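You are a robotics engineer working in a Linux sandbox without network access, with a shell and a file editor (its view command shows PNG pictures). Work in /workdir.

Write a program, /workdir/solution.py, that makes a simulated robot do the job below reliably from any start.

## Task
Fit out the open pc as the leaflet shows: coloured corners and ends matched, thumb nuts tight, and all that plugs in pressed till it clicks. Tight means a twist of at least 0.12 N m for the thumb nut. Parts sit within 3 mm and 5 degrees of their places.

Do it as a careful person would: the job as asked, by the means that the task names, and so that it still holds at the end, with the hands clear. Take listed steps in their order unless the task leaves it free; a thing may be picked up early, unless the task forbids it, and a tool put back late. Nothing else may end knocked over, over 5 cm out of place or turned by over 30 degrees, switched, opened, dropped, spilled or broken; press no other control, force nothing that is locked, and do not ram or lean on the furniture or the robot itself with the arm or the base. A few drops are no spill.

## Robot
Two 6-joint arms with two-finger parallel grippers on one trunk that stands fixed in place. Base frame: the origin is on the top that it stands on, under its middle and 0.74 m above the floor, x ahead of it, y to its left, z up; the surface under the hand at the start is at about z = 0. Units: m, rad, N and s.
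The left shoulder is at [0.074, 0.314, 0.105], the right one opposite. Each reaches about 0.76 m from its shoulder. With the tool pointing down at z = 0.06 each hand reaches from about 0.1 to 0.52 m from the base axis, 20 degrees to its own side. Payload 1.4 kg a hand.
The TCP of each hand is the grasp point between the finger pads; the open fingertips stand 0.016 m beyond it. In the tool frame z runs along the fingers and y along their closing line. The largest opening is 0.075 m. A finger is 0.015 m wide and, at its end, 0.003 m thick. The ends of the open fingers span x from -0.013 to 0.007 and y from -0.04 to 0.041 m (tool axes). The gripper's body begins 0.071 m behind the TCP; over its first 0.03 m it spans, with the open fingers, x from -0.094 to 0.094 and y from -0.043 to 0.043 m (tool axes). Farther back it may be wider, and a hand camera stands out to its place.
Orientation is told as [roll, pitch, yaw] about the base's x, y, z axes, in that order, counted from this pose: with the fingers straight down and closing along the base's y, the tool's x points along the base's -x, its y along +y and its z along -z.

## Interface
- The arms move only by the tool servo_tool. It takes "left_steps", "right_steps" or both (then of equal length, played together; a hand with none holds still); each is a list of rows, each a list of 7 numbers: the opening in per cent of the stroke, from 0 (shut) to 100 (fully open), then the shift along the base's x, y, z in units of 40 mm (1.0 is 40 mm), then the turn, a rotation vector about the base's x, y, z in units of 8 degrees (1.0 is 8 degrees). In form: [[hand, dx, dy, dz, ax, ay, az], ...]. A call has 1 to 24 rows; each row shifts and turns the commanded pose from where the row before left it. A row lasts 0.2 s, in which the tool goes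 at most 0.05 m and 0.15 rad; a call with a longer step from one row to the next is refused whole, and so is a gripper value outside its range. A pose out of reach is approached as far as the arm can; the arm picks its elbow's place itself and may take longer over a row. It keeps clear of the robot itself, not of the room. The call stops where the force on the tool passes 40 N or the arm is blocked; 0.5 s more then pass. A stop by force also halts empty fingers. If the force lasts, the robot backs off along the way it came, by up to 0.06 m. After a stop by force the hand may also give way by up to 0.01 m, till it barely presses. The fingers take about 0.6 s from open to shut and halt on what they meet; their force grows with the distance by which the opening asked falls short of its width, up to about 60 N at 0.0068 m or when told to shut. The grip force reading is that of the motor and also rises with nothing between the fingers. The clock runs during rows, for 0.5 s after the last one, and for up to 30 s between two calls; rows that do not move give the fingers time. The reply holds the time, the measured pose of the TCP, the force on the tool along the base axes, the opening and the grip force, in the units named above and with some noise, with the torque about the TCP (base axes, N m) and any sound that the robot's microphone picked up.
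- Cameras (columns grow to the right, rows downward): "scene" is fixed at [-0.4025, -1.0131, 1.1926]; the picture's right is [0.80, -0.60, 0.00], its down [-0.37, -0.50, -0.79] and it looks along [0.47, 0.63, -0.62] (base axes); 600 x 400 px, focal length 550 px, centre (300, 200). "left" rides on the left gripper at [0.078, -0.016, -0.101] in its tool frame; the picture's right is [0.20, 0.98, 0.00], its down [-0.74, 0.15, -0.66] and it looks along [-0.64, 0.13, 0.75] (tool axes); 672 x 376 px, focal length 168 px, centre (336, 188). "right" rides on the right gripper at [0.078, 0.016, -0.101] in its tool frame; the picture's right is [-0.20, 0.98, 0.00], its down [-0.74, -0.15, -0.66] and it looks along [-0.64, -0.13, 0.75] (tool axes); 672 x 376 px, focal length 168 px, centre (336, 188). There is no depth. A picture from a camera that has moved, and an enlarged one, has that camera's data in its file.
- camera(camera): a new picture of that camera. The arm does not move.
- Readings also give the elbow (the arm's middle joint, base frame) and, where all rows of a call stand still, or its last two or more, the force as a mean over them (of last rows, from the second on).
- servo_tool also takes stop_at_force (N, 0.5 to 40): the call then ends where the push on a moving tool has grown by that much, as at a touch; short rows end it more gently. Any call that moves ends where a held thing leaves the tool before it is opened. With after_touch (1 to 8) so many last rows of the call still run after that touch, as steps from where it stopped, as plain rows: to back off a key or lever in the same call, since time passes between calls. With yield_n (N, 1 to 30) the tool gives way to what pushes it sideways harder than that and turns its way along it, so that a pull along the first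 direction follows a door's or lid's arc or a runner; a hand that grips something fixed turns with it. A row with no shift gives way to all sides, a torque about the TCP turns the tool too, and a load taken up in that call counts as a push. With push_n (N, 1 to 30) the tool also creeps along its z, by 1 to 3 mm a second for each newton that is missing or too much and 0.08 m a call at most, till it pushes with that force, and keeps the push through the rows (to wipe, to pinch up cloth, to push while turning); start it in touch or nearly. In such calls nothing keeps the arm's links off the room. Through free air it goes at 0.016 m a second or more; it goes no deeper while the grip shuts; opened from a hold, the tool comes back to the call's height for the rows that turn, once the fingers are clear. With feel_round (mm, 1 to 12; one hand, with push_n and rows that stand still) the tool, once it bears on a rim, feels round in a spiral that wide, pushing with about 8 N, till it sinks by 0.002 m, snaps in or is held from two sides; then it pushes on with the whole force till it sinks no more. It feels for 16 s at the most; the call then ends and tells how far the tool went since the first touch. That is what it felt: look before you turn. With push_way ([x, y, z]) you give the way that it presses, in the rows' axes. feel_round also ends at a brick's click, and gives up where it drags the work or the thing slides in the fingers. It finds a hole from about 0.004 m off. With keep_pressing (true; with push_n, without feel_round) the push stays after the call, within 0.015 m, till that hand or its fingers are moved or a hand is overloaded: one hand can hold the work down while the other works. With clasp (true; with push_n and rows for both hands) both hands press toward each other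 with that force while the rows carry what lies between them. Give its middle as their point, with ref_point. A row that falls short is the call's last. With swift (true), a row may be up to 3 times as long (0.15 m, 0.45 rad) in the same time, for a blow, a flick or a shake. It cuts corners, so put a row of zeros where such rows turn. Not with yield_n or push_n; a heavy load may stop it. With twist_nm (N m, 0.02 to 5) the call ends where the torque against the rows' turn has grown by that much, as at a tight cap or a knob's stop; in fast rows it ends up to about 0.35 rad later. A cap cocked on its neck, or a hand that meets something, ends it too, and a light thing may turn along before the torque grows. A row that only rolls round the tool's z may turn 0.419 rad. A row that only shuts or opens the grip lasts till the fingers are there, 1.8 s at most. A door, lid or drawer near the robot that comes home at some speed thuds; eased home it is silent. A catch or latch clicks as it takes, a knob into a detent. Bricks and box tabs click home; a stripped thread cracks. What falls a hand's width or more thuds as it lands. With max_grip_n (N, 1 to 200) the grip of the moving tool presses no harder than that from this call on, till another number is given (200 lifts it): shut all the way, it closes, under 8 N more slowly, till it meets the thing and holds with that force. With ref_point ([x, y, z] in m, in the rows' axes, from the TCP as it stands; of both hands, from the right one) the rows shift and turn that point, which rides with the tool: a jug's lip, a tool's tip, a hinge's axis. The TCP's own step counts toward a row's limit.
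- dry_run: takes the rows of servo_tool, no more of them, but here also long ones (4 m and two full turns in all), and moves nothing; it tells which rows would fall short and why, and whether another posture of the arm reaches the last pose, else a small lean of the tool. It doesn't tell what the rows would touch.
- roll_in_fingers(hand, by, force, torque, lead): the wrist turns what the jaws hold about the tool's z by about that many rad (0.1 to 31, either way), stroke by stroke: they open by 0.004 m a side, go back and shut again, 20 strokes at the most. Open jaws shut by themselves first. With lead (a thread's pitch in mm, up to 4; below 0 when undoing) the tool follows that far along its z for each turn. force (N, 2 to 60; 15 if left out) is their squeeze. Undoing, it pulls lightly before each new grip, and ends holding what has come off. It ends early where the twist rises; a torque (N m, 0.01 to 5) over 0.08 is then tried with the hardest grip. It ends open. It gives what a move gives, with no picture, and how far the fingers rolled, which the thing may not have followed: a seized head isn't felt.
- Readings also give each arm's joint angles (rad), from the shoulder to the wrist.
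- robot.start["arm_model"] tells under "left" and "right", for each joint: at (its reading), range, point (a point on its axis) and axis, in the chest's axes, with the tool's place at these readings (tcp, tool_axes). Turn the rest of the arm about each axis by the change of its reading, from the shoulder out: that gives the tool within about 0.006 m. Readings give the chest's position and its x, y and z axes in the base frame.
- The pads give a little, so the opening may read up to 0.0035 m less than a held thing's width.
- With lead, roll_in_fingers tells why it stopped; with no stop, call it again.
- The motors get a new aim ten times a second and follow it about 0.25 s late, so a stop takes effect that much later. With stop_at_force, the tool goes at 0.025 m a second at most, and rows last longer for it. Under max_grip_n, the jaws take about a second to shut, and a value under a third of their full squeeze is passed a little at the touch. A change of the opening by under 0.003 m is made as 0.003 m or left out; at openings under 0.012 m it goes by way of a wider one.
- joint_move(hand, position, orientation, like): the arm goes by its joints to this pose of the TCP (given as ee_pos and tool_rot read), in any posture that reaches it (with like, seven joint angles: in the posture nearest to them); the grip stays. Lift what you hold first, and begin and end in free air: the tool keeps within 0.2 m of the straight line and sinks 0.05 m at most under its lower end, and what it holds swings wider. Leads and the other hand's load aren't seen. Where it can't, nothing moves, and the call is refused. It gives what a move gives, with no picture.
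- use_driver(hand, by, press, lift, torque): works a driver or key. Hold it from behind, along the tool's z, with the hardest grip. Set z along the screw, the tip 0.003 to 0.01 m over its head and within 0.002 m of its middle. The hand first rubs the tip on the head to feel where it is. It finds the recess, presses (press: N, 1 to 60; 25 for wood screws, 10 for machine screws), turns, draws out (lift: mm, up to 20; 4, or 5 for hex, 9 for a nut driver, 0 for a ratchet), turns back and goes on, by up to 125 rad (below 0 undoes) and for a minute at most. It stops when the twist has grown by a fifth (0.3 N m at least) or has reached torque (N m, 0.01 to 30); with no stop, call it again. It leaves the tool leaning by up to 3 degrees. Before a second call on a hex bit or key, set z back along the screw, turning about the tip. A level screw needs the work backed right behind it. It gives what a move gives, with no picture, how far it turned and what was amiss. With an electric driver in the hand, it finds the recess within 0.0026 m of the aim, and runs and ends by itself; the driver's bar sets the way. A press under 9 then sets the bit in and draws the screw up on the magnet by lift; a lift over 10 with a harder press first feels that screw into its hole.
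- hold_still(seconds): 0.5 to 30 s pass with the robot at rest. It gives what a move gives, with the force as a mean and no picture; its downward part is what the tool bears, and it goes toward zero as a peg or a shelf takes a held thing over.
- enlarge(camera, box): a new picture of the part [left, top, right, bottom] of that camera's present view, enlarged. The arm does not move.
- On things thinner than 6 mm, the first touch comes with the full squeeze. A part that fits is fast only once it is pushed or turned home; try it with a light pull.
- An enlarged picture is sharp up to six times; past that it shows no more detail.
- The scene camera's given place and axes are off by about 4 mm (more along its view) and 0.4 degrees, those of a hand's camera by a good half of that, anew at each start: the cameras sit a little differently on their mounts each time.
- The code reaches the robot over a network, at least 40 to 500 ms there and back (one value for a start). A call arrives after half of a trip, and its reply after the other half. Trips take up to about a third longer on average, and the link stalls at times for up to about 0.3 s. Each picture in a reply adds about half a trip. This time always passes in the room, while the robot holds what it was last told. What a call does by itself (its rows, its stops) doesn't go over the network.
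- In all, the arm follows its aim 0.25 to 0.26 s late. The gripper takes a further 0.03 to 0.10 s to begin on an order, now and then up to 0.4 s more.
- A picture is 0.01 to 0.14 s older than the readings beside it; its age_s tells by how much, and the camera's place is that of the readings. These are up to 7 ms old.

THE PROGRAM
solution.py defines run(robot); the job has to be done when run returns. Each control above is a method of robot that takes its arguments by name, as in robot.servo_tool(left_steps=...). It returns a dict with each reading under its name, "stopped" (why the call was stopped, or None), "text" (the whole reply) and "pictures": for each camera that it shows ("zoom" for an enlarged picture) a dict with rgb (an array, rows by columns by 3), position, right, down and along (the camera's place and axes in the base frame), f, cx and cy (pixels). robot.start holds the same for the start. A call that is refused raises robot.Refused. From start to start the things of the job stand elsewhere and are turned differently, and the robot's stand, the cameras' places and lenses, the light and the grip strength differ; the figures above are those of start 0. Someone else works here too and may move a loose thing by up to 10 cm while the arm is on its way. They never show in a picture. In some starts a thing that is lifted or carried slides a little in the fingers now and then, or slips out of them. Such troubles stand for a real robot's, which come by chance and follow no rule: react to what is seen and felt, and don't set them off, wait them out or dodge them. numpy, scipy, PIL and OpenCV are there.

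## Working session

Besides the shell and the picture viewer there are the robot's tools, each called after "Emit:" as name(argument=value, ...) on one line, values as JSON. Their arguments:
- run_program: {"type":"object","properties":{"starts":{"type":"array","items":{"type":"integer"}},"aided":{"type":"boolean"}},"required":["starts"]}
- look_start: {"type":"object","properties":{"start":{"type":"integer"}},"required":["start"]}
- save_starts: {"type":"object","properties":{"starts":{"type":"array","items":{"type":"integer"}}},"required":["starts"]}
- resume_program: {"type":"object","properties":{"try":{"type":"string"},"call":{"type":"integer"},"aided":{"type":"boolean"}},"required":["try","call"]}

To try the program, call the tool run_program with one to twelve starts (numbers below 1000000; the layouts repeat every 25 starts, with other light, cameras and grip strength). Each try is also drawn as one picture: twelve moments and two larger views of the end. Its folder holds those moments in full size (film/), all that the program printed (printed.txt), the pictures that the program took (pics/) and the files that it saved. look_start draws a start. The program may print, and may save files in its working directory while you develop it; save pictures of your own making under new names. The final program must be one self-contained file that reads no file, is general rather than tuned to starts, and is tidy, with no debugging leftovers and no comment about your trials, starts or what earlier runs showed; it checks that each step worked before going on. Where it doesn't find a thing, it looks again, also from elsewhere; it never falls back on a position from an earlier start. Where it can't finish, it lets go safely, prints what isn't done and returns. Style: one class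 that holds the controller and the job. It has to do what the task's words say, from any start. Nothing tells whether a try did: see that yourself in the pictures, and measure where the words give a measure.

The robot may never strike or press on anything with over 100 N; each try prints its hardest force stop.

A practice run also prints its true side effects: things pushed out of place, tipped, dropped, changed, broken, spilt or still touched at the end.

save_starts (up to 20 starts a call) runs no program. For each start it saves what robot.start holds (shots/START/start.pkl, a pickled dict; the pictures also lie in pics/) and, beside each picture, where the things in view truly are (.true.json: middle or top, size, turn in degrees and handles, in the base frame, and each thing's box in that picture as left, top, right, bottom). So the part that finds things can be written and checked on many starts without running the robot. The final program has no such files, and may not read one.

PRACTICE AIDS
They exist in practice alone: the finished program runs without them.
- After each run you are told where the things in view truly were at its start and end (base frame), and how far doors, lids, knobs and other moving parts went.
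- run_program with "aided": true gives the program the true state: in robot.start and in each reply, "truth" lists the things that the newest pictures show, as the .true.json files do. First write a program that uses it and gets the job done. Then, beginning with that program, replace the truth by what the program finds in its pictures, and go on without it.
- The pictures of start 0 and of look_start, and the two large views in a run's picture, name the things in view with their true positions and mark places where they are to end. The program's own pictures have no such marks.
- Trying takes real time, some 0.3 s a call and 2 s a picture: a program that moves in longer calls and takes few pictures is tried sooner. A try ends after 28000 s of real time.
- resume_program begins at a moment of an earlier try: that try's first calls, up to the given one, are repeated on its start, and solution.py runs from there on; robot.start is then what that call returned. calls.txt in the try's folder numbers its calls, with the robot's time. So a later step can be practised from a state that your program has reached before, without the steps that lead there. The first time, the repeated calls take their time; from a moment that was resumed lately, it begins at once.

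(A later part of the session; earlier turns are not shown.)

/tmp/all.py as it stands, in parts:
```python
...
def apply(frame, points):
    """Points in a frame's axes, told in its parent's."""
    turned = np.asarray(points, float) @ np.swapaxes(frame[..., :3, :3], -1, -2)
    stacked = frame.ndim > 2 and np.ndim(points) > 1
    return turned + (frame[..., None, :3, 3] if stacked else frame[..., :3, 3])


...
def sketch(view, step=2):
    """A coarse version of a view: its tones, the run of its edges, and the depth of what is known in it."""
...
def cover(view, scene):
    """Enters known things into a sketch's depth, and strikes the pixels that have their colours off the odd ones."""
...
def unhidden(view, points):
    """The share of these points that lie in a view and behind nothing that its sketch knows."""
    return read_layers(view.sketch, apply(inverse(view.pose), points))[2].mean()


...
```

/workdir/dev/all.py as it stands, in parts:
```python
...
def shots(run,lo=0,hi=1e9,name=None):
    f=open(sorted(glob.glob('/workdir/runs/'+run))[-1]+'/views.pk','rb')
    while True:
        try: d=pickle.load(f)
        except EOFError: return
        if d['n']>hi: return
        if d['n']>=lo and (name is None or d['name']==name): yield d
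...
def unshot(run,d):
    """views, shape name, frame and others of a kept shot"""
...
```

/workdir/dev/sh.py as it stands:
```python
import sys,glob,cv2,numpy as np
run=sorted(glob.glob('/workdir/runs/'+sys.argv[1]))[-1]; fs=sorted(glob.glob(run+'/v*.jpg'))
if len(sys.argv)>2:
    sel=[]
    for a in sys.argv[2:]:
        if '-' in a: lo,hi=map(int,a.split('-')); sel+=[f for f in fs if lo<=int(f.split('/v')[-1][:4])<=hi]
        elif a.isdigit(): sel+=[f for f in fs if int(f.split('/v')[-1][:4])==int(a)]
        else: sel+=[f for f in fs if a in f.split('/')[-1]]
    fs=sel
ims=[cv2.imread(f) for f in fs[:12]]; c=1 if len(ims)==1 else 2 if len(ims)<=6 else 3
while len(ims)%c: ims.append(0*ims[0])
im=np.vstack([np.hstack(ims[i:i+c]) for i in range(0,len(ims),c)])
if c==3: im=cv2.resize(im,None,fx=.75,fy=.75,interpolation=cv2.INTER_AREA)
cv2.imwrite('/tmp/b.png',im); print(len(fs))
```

View /tmp/b.png

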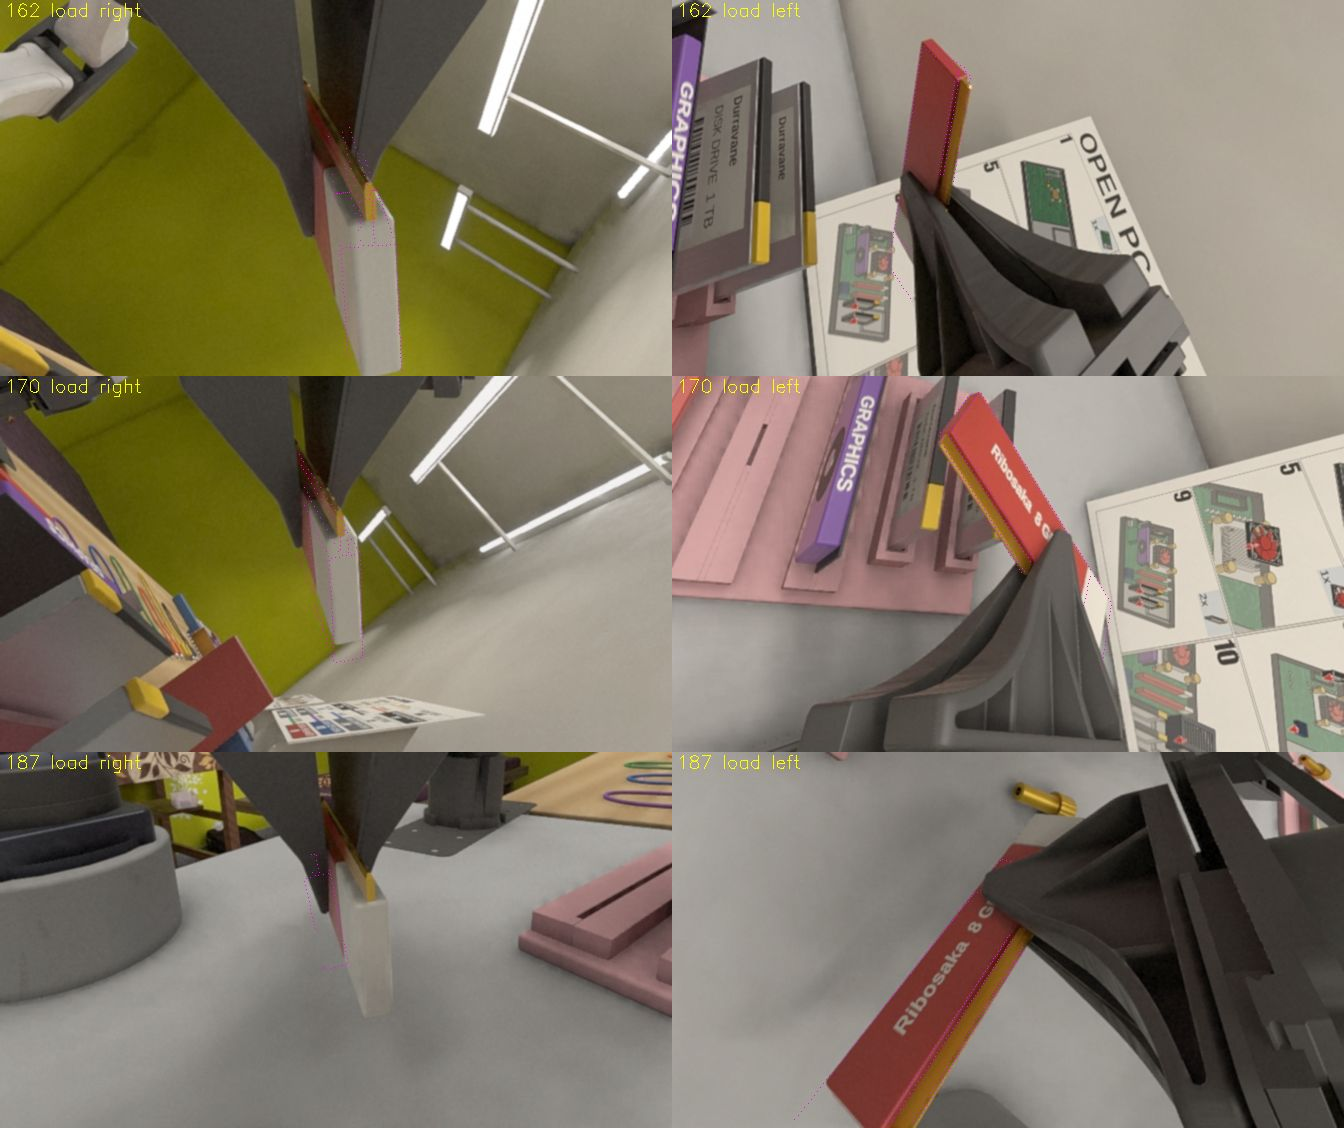

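```bash
cd /workdir; sed -n '/^def register/,$p' src/d_vision2.py; sed -n '/^def fit(/,/^def [a-z]/p' src/d_vision.py | head -60; sed -n '/^def aligned/,/^def [b-z]/p' src/d_vision2.py | head -20;  sed -n '/^def hunt/,/^def [a-z]/p' src/d_vision2.py | head -30; awk -F'[][]' '$2>=105 && $2<=147 || /^Trying/' runs/044_start26/log.txt | grep -v "anchored" | cut -c1-160 | head -20
```

```text
def register(view, shape, frame, point, others, random, least=0.2):
    """Moves a view's camera so that a known shape shows in it at its pose, most truly near a point; tells whether it could."""
    spread = resting(frame, apply(inverse(frame), point), [0.4, 0.4, 0.8], [3, 3, 2])
    seen = home_in([view], shape, frame, spread, others, random, 0.3, 1.5)
    shift = frame @ inverse(seen.pose)
    trace('   register', view.arm.name, 'found %.2f' % seen.found, log_rot(shift[:3, :3]) / DEG, (apply(shift, point) - point) / MM, level=1.5)  #dbg
    if seen.found > least:
        move_view(view, shift)
    return seen.found > least


def bedded(kind, frame, slant=2 * DEG):
    """The pose with its tilt, up to slant, and its height put right, where such a thing would rest near there."""
    if kind.round:
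        frame, slant = frame @ pose(spin(Z, math.atan2(-frame[Z, Y], -frame[Z, X]))), max(slant, 12 * DEG)
    ups, middle = kind.rests[:, Z], apply(frame, kind.shape.middle)
    up = frame[:3, :3] @ ups[(ups @ frame[Z, :3]).argmax()]
    if not kind.leans or up[Z] > math.cos(slant):
        turn = exp_rot(unit(np.cross(up, UP)) * math.acos(min(up[Z], 1))) @ frame[:3, :3]
        frame = pose(turn, middle - turn @ kind.shape.middle)
    lowest = apply(frame, kind.shape.bulk[0].points)[:, Z].min()
    rise = min(np.r_[0, kind.heights] * MM - lowest, key=abs)
    return shifted(frame, rise * UP) if lowest < 0 or abs(rise) < 4 * MM else frame


def aligned(kind, frame, like):
    """Of the poses in which a thing looks the same, the one nearest to like."""
    same = frame @ (kind.turns if len(kind.turns) <= 4 else pose(spin(Z, np.arange(360) * DEG)))
    return same[np.einsum("nij,ij->n", same[:, :3, :3], like[:3, :3]).argmax()]
def fit(views, shape, guess, spread, others=(), rounds=3, most=400):
    """Lays a shape's edges on those of the views.

    guess is its pose and spread the covariance of a step from there; others are shapes with poses
    that may hide it or lie behind it. Gives the pose, what the views tell of it, the count of
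    points on its edges that show, and the share of these that were found."""
    prior = np.linalg.inv(spread)
    frame, unsure = guess, spread
    out = Record(pose=guess, information=np.zeros((6, 6)), found=0.0, count=0)
    for turn in range(rounds):
        rows, offsets, merits, count = [], [], [], 0
        for view in views:
            to_camera = inverse(view.pose)
            scene = [(s, to_camera @ f) for s, f in [(shape, frame), *view.own, *others]]
            marks = outline(view, scene, most)
            if len(marks.edge) < 6:
                continue
            motion = edge_motion(view, scene[0][1], marks)
            sway = np.sqrt(np.einsum("ni,ij,nj->n", motion, unsure, motion))
            reach = int(np.clip(2.5 * np.percentile(sway, 80) + 3, 6, 70))
            offset, merit = find_edges(view, marks, reach, 6)
            rows.append(motion)
            offsets.append(offset)
            merits.append(merit)
            count += marks.count
        if not rows:
            return out
        motion, offset, merit = np.concatenate(rows), np.concatenate(offsets), np.concatenate(merits)
        step, information, found = settle(motion, offset, merit, prior, gap(guess, frame), unsure, turn == 0)
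        frame = nudged(frame, step)
        out = Record(pose=frame, information=information, found=found, count=count)
        if turn > 0 and np.abs(motion @ step).max() < 1.0:
            break
        moved = np.outer(step, step) * 0.1
        unsure = np.linalg.inv(prior + information / 25) + moved
    return out


def settle(motion, offset, merit, prior, drift, unsure, search):
def aligned(kind, frame, like):
    """Of the poses in which a thing looks the same, the one nearest to like."""
    same = frame @ (kind.turns if len(kind.turns) <= 4 else pose(spin(Z, np.arange(360) * DEG)))
    return same[np.einsum("nij,ij->n", same[:, :3, :3], like[:3, :3]).argmax()]
def hunt(sketches, shape, guess, spread, random):
    """The poses, as far from a guess as spread allows, at which the sketches best show a shape."""
    scale = np.linalg.cholesky(spread).T
    steps = random.normal(size=(1500, 6)) * 1.2
    for keep, sway in ((60, 0.45), (40, 0.3), (20, 0.2), (10, 0.12), (3, 0)):
        frames = nudged(guess, steps @ scale)
        scores = resemblance(sketches, shape, frames) * np.exp(-0.008 * (steps ** 2).sum(1))
        kept = thin_out(frames, -scores, [shape.low, shape.high], keep, 0.03 * length(shape.high - shape.low))
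        steps = np.r_[steps[kept], np.repeat(steps[kept], 14, 0) + random.normal(size=(14 * len(kept), 6)) * sway]
    return frames[kept]


def home_in(views, shape, guess, spread, others, random, enough=0.45, wider=1, clearly=1.1):
[105] load memory module views 1 found 0.28 width 5.9 [-0.2  0.5 -0.3 -0.6 -0.2 -0.3]
[105] plan memory module holds [1] ends [8.3 0.4] cost 15.0 left hand_over
[111]    register right found 0.43 [ 0.4 -0.  -0. ] [-0.7  4.3 -0.6]
[111] load memory module views 2 found 0.46 width 5.9 [ 0.2  0.9  1.1 -2.3 -0.1  0.1]
[115] offer found 0.36 [-0.1  0.3  0.3  1.1 -2.5 -0.6]
[118] offer found 0.36 [-0.3  0.5  0.2  0.6 -0.5 -0.3]
[126] load memory module views 1 found 0.47 width 5.9 [-0.1 -0.2  0.4 -0.4  0.   0.1]
[126] plan memory module holds [1] ends [8.3 0.4] cost 9.8 right hand_over
[132]    register left found 0.40 [-0.  -0.2  0.3] [5.8 1.1 3.9]
[132] load memory module views 2 found 0.54 width 5.9 [-0.  -0.9 -0.1 -0.9 -0.1  1. ]
[137] offer found 0.39 [-0.6  0.4 -0.7  5.1  3.8 -0.6]
[142] offer found 0.31 [-0.4  0.3  0.2  0.2  1.9 -0.6]
[147] closed width 0.0 for 6.6
Trying again: the memory module was missed by the fingers.
```

```bash
cd /workdir; cat > /tmp/s4.py <<'E'
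import glob,re,numpy as np
R=[];O=[]
for f in sorted(glob.glob('/workdir/runs/04[34]_*/log.txt')):
    L=open(f).read().split('\n')
    for i,l in enumerate(L):
        m=re.match(r'\[(\d+)\]    register \w+ found (\S+) \[(.*?)\] \[(.*?)\]',l)
        if m and 'register' not in L[i-1] and re.match(r'\[\d+\] load .* views 2',L[i+1]): R.append([float(m.group(2)),np.linalg.norm([float(x) for x in m.group(3).split()]),np.linalg.norm([float(x) for x in m.group(4).split()])])
        m=re.match(r'\[(\d+)\] offer found (\S+) \[(.*?)\]',l)
        if m: v=[float(x) for x in m.group(3).split()]; O.append([float(m.group(2)),np.linalg.norm(v[:3]),np.linalg.norm(v[3:])])
for A in (R,O): print(len(A)); print(np.round(np.percentile(A,[2,10,50,90,98],axis=0).T,2))
E
python3 /tmp/s4.py; grep -c "missed by the fingers" runs/04[23]_*/log.txt | tr '\n' ' '; cat runs/04[23]_*/log.txt | grep "^Trying" | sed 's/the \(left\|right\)/the/' | cut -c1-90 | sort | uniq -c | sort -rn | head -40
```

```text
159
[[0.27 0.34 0.45 0.56 0.63]
 [0.2  0.28 0.61 1.01 1.37]
 [0.74 1.75 3.75 7.39 9.93]]
236
[[0.25 0.35 0.5  0.65 0.74]
 [0.1  0.14 0.44 1.04 1.59]
 [0.17 0.37 1.72 6.36 9.68]]
runs/042_start20/log.txt:0 runs/042_start21/log.txt:1 runs/042_start22/log.txt:0 runs/042_start23/log.txt:0 runs/042_start24/log.txt:0 runs/042_start27/log.txt:1 runs/042_start30/log.txt:2 runs/042_start32/log.txt:0 runs/042_start35/log.txt:0 runs/042_start36/log.txt:0 runs/042_start43/log.txt:0 runs/042_start44/log.txt:0 runs/043_start25/log.txt:0 runs/043_start26/log.txt:0 runs/043_start28/log.txt:0 runs/043_start29/log.txt:0 runs/043_start31/log.txt:0 runs/043_start33/log.txt:0 runs/043_start34/log.txt:0 runs/043_start37/log.txt:1 runs/043_start38/log.txt:0 runs/043_start39/log.txt:1 runs/043_start40/log.txt:0 runs/043_start41/log.txt:0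      46 Trying again: there is no clear way for the arm.
     44 Trying again: the arm was held up (right hand out of reach, approached as far as the arm c
     25 Trying again: the thumb nut is not where it was.
     14 Trying again: the PC was not found.
     10 Trying again: the arm was held up (left hand out of reach, approached as far as the arm ca
      7 Trying again: the thumb nut lies where no grip was found for it.
      5 Trying again: the thumb nut is not to be seen in its seat.
      4 Trying again: the thumb nut slipped out of the fingers.
      4 Trying again: the thumb nut does not sit well.
      4 Trying again: the seat of the power supply could not be made out.
      3 Trying again: the thumb nut was missed by the fingers.
      3 Trying again: the thumb nut could not be got at.
      3 Trying again: the hand could not get at the memory module.
      2 Trying again: the red cooler fan is not where it was.
      2 Trying again: the power supply is not where it was.
      2 Trying again: the network card slipped out of the fingers.
      2 Trying again: the graphics card slipped out of the fingers.
      2 Trying again: the graphics card is not where it was.
      2 Trying again: the graphics card could not be got at.
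      2 Trying again: the arm was held up (stopped in row 4 (right hand): the force on the tool pa
      1 Trying again: the small heat sink was missed by the fingers.
      1 Trying again: the small heat sink slipped out of the fingers.
      1 Trying again: the small heat sink is not where it was.
      1 Trying again: the small heat sink does not go home.
      1 Trying again: the seat of the disk drive could not be made out.
      1 Trying again: the red cooler fan does not go home.
      1 Trying again: the processor slipped out of the fingers.
      1 Trying again: the power supply slipped out of the fingers.
      1 Trying again: the network card is not where it was.
      1 Trying again: the network card does not go home.
      1 Trying again: the memory module was missed by the fingers.
      1 Trying again: the large heat sink slipped out of the fingers.
      1 Trying again: the large heat sink is not where it was.
      1 Trying again: the large heat sink could not be got at.
      1 Trying again: the graphics card was missed by the fingers.
      1 Trying again: the arm was held up (stopped in row 6 (right hand): the force on the tool pa
      1 Trying again: the arm was held up (stopped in row 19 (left hand): the arm was blocked; the
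      1 Trying again: the arm was held up (stopped in row 10 (right hand): the force on the tool p
      1 Trying again: row 16 steps farther than a row can; nothing moved.
```

```bash
cd /workdir; grep -n "home_in(" src/*.py | cut -c1-200; python3 dev/sh.py 043_start31 385 398; cp /tmp/b.png /tmp/b1.png; python3 dev/sh.py 043_start41 235 240; cp /tmp/b.png /tmp/b2.png; python3 - <<'E'
import cv2,numpy as np
a,b=cv2.imread('/tmp/b1.png'),cv2.imread('/tmp/b2.png'); print(a.shape,b.shape)
im=np.vstack([cv2.resize(x,(1200,int(x.shape[0]*1200/x.shape[1]))) for x in (a,b)]); cv2.imwrite('/tmp/b.png',im)
E
awk -F'[][]' '$2>=205 && $2<=275 || /^Trying/' runs/043_start41/log.txt | grep -v "anchored\|regis" | cut -c1-160 | head -16
```

```text
src/d_vision2.py:313:def home_in(views, shape, guess, spread, others, random, enough=0.45, wider=1, clearly=1.1):
src/d_vision2.py:336:    seen = home_in([view], shape, frame, spread, others, random, 0.3, 1.5)
src/h_calib.py:110:                result = home_in([view], self.pc.shape, self.pc.pose, unsure * spread, [], self.random)
src/l_look.py:79:            wide = home_in(views, shape, guess, spread, others, self.random, 0.9, 4, 1.25 if load.sure else 1.1)
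src/l_look.py:191:        seen = home_in(views, shape, part.pose, about(pose(position=-shape.middle), doubt(1.5, 1.5)), others, self.random, 0.4, 4, 1.2)
src/m_hand.py:155:            seen = home_in([view], offer, frame, spread, [], self.random, 0.3)
6
6
(1128, 1344, 3) (1128, 1344, 3)
[206] touch [-0.2  0.2  0.1 -0.2 -0.4 -0.5] F [-0.9 -0.1  6.3] 
[208] load large heat sink views 2 found 0.54 width 55.9 [-0.  -0.1 -0.   0.   0.  -0.1]
[208]   seen [-0.3  0.2  0.1 -0.7 -0.7  0.2] height 0.7 peck [0. 0.]
[209]    press 8 moved [-2.1 -0.9 -0.3] F [0.4 1.  8. ]
[209] pressed 8 F [0.4 1.  8. ] silent
[214] seated large heat sink views 2 found 0.52 [-0.3  0.1 -0.2 -0.7 -0.4  0.6]
[214] plan thumb nut holds [4, 0] ends [0.4 inf] cost 11.1 left hand_over
[214] plan thumb nut holds [5, 6] ends [0.4 inf] cost 3.1 left insert
[214] plan thumb nut holds [3, 0] ends [0.4 inf] cost 10.4 left hand_over
[214] plan thumb nut holds [12, 5] ends [0.4 inf] cost 2.5 left insert
[220] inspect thumb nut found 0.66 merit 0.44 [ 0.9 -2.2 -0.  -1.4 -0.1 -2. ] at [184.2 193.6   6.6] rivals 0.23
[228] load thumb nut views 1 found 0.69 width 15.2 [ 0.1 -0.1 -0.1  0.3 -0.2  0.2]
[228] plan thumb nut holds [1] ends [0.4 inf] cost 1.3 left insert
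[235] load thumb nut views 2 found 0.48 width 15.5 [ 0.4  1.1 -1.  -3.4  2.   9.2]
[240] load thumb nut views 2 found 0.49 width 15.5 [-0.1 -1.4  0.4  3.8 -1.6 -8.9]
[262] touch [-0.4 -0.5  0.1  2.6 -1.1  9.3] F [-1.5 -0.6  6.2] 
```

View /tmp/b.png

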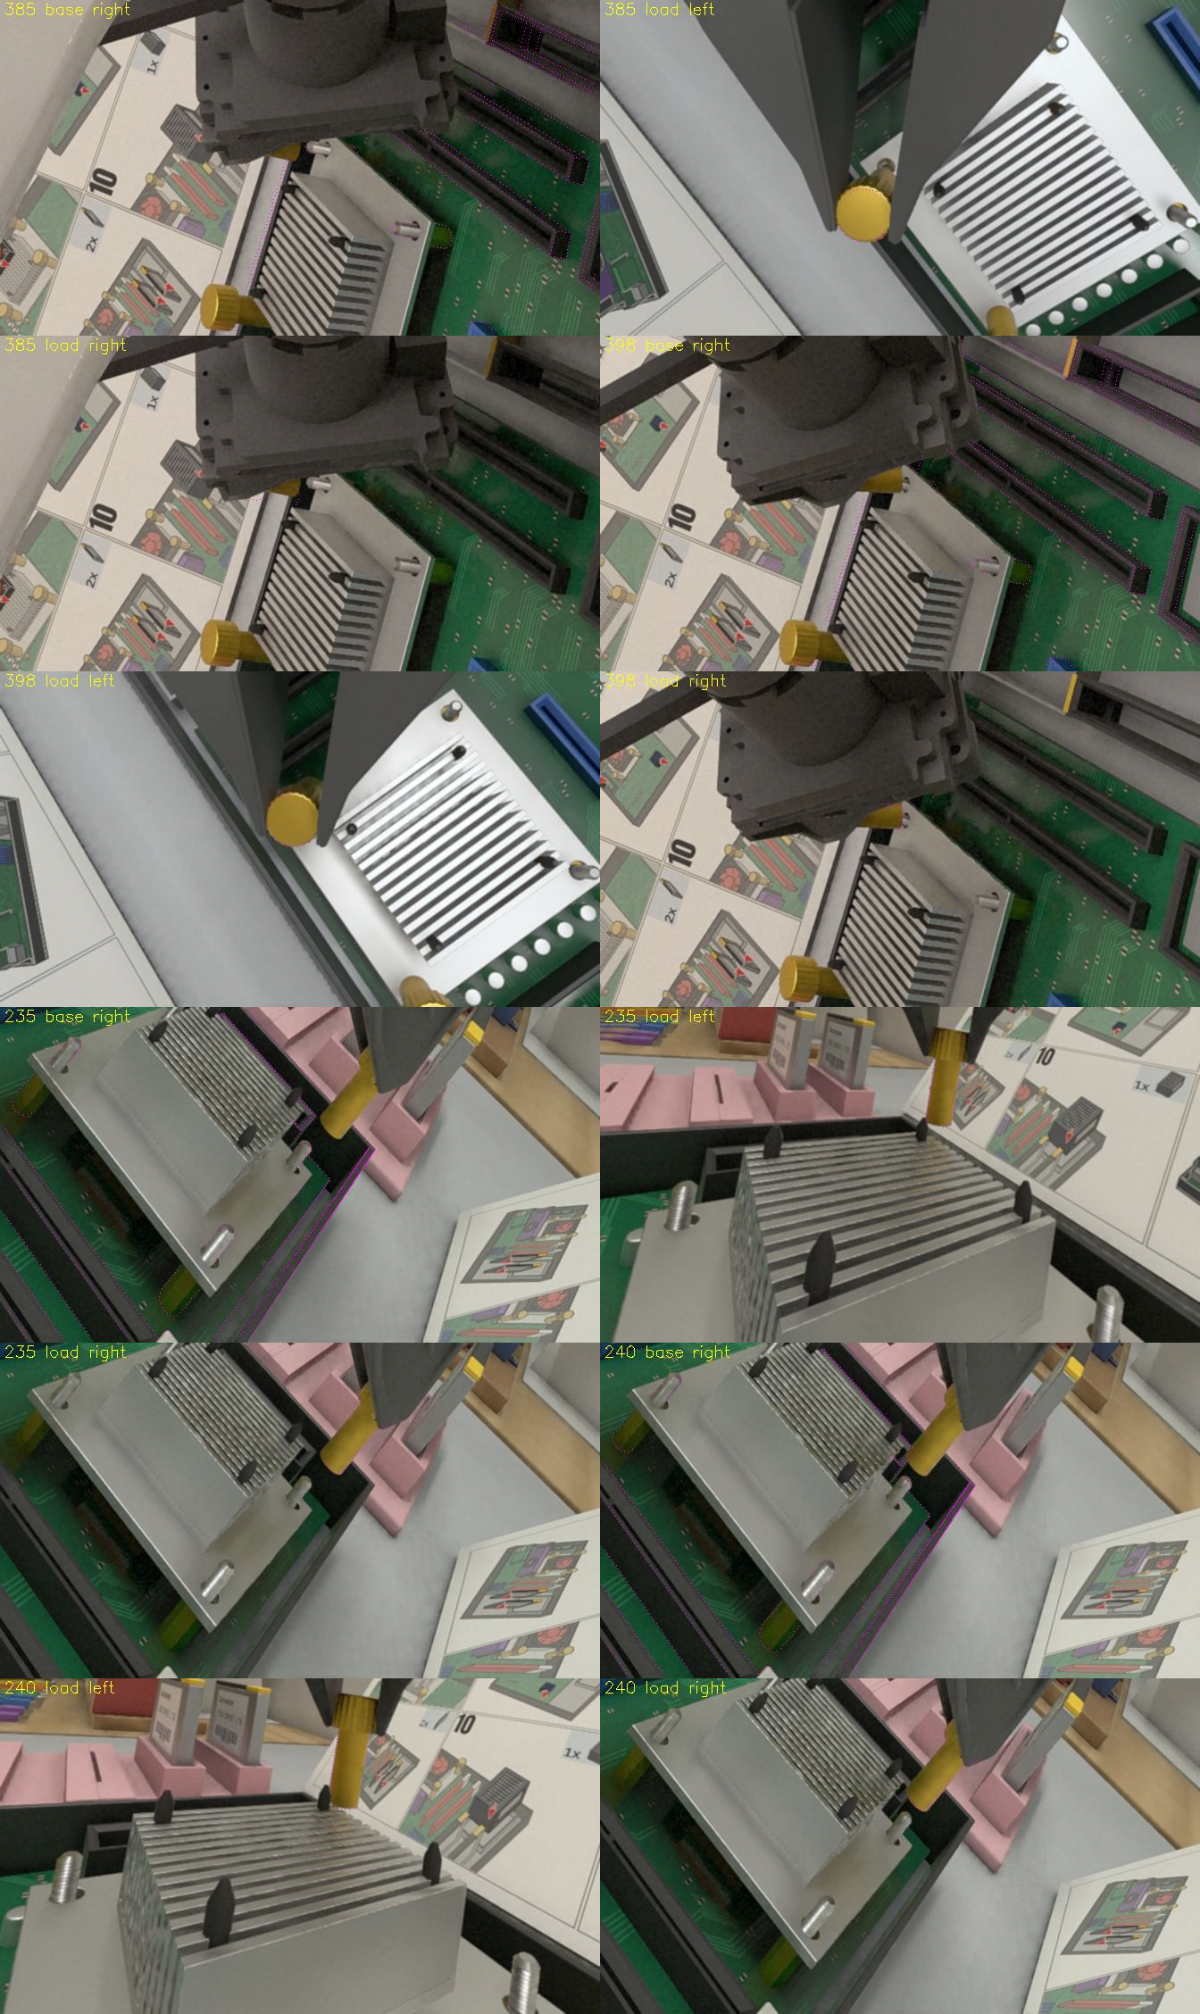

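```bash
cd /workdir; awk -F'[][]' '$2>=229 && $2<=300 || /^Trying/' runs/043_start41/log.txt | grep -v "anchored\|   press" | cut -c1-160 | head -22; grep -n "def prepare" -A12 src/i_find.py; cat > /tmp/s5.py <<'E'
import glob,re,numpy as np
R=[]
for f in sorted(glob.glob('/workdir/runs/043_*/log.txt')):
    L=open(f).read().split('\n'); cur=''
    for i,l in enumerate(L):
        if l.startswith('=='): cur=l.split()[1]
        m=re.match(r'\[(\d+)\]    register (\w+) found (\S+) \[(.*?)\] \[(.*?)\]',l)
        if m and 'register' in L[i+1] and re.match(r'\[\d+\] load .* views 2',L[i+2]) and 'start34' not in f:
            v=np.array([float(x) for x in m.group(5).split()]); R.append((float(m.group(3)),np.linalg.norm(v),f[21:23],cur,m.group(1)))
print(len(R),np.percentile([r[0] for r in R],[1,5,25,50]),np.percentile([r[1] for r in R],[50,90,97,99]))
print([(r[2],r[3],r[4],r[0],round(r[1],1)) for r in R if r[1]>5.5 or r[0]<0.33])
E
python3 /tmp/s5.py
```

```text
[234]    register left found 0.38 [ 0.5 -0.2 -0.7] [-2.5 -0.1 -1.2]
[235]    register right found 0.49 [-0.3  0.1 -0.1] [-0.2  0.8  0.1]
[235] load thumb nut views 2 found 0.48 width 15.5 [ 0.4  1.1 -1.  -3.4  2.   9.2]
[239]    register left found 0.55 [-0. -0.  0.] [ 2.6  0.4 -0.7]
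[240]    register right found 0.52 [-0.3  0.1 -0. ] [-0.3  0.7 -0. ]
[240] load thumb nut views 2 found 0.49 width 15.5 [-0.1 -1.4  0.4  3.8 -1.6 -8.9]
[262] touch [-0.4 -0.5  0.1  2.6 -1.1  9.3] F [-1.5 -0.6  6.2] 
[263]    register left found 0.65 [-0.2 -0.3 -0.2] [ 1.6 -0.2  0.7]
[264]    register right found 0.51 [-0.3  0.1  0. ] [-0.8  1.8 -0.5]
[264] load thumb nut views 2 found 0.27 width 15.2 [-0.1  0.   0.2 -0.6  0.1  2.7]
[264]   seen [-0.5 -0.6 -0.1  4.  -0.5  9.4] height 9.5 peck [0. 0.]
[279] touch [-0.2 -0.5  0.2  1.   0.7  4.2] F [-4.2 -2.1  5.9] 
[280]    register left found 0.66 [ 0.  -0.1 -0. ] [2.9 0.6 0.1]
[281]    register right found 0.50 [-0.3  0.   0. ] [-0.8  1.8 -0.2]
[281] load thumb nut views 2 found 0.23 width 15.5 [ 0.1  1.3 -0.1  0.4 -0.2 -1.9]
[281]   seen [-0.   0.8  0.4 -0.  -0.1  4.4] height 4.4 peck [0. 0.]
[282] pressed 8 F [-0.9 -0.4  8.4] silent
[286]    register left found 0.64 [ 0.1  0.2 -0. ] [ 2.5 -0.5 -0.5]
[287]    register right found 0.48 [-0.3  0.   0. ] [-0.8  2.1 -0.3]
[287] seated thumb nut views 2 found 0.37 [-0.6  0.5 -0.1 -0.5 -0.7  4.8]
[287] strokes left tilt 8 run 16
[293]    register left found 0.37 [ 0.  -0.2  0.3] [1.3 1.  0.6]
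20:    def prepare(self, views, without=()):
21-        """Gives each view a sketch in which the known things are entered."""
22-        for view in views:
23-            view.sketch = sketch(view)
24-            cover(view.sketch, view.own + self.scene(without) + [(fixtures_shape(), np.eye(4))])
25-        return views
26-
27-    def find_leaflets(self, views):
28-        """Finds the leaflet behind the PC and its neighbour."""
29-        shape = leaflet_shape()
30-        for beside in (0, -0.665):
31-            guess = self.pc.pose @ pose(position=[0.17, beside, 0])
32-            foot = apply(guess, [[x, y, 1.7 * x] for x in (0, 0.04) for y in np.linspace(-0.25 - beside / 2, 0.25, 5)])
643 [0.28  0.33  0.395 0.46 ] [1.86815417 3.19185719 3.70411569 4.00966538]
[('rt', '8.0', '1848', 0.25, np.float64(2.2)), ('rt', '2.0', '263', 0.31, np.float64(1.5)), ('rt', '2.0', '287', 0.32, np.float64(2.0)), ('rt', '1.0', '192', 0.32, np.float64(1.3)), ('rt', '2.2', '557', 0.32, np.float64(1.9)), ('rt', '8.0', '1648', 0.32, np.float64(1.6)), ('rt', '8.0', '1664', 0.32, np.float64(1.7)), ('rt', '10.0', '2036', 0.28, np.float64(3.5)), ('rt', '0.0', '138', 0.32, np.float64(1.6)), ('rt', '0.0', '141', 0.31, np.float64(1.4)), ('rt', '0.0', '157', 0.28, np.float64(1.7)), ('rt', '2.2', '871', 0.32, np.float64(3.3)), ('rt', '8.0', '1363', 0.32, np.float64(1.6)), ('rt', '8.0', '1369', 0.31, np.float64(1.4)), ('rt', '8.0', '1381', 0.32, np.float64(1.1)), ('rt', '10.0', '1543', 0.32, np.float64(2.8)), ('rt', '10.0', '1547', 0.27, np.float64(3.1)), ('rt', '10.0', '1575', 0.28, np.float64(3.5)), ('rt', '2.2', '574', 0.31, np.float64(2.0)), ('rt', '0.0', '142', 0.32, np.float64(0.4)), ('rt', '0.0', '150', 0.31, np.float64(0.8)), ('rt', '10.0', '1465', 0.32, np.float64(1.5)), ('rt', '10.0', '1491',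 0.28, np.float64(2.0)), ('rt', '2.2', '539', 0.32, np.float64(1.4)), ('rt', '3.0', '851', 0.29, np.float64(2.3)), ('rt', '0.0', '137', 0.3, np.float64(0.7)), ('rt', '0.0', '143', 0.28, np.float64(0.4)), ('rt', '0.0', '161', 0.3, np.float64(1.0)), ('rt', '2.2', '547', 0.32, np.float64(1.6)), ('rt', '3.0', '804', 0.19, np.float64(1.3))]
```

```bash
cd /workdir; cat > /tmp/s6.py <<'E'
exec(open('/workdir/dev/all.py').read())
import collections
R=collections.defaultdict(list)
for run in ('043_start31','043_start40','043_start26'):
    for d in shots(run,name='load'):
        if len(d['views'])<2: continue
        V,O=unshot(run,d); a=CUR[0]; k=[k for k in a.kinds if k.name==d['shape']][0]
        v=V[1]; v.sketch=sketch(v,4); cover(v.sketch,v.own+O)
        u=unhidden(v,apply(d['frame'],k.shape.skin)); R[k.name].append(u)
        if run[-2:]=='31' and 370<d['n']<420: print(d['n'],u)
for k,v in R.items(): print(k,len(v),np.round(np.percentile(v,[0,10,50,90]),2).tolist())
E
python3 /tmp/s6.py
```

```text
379 0.29310344827586204
385 0.3448275862068966
398 0.3620689655172414
processor 9 [0.46, 0.48, 0.51, 0.53]
large heat sink 9 [0.72, 0.72, 0.77, 0.82]
thumb nut 94 [0.22, 0.36, 0.52, 0.88]
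red cooler fan 9 [0.61, 0.64, 0.67, 0.68]
small heat sink 9 [0.59, 0.6, 0.62, 0.66]
case fan 9 [0.6, 0.63, 0.85, 0.94]
memory module 38 [0.48, 0.52, 0.76, 1.0]
network card 15 [0.78, 0.81, 0.89, 0.96]
graphics card 15 [0.36, 0.63, 0.77, 0.85]
disk drive 20 [0.39, 0.55, 0.81, 0.92]
power supply 9 [0.47, 0.54, 0.77, 0.8]
```

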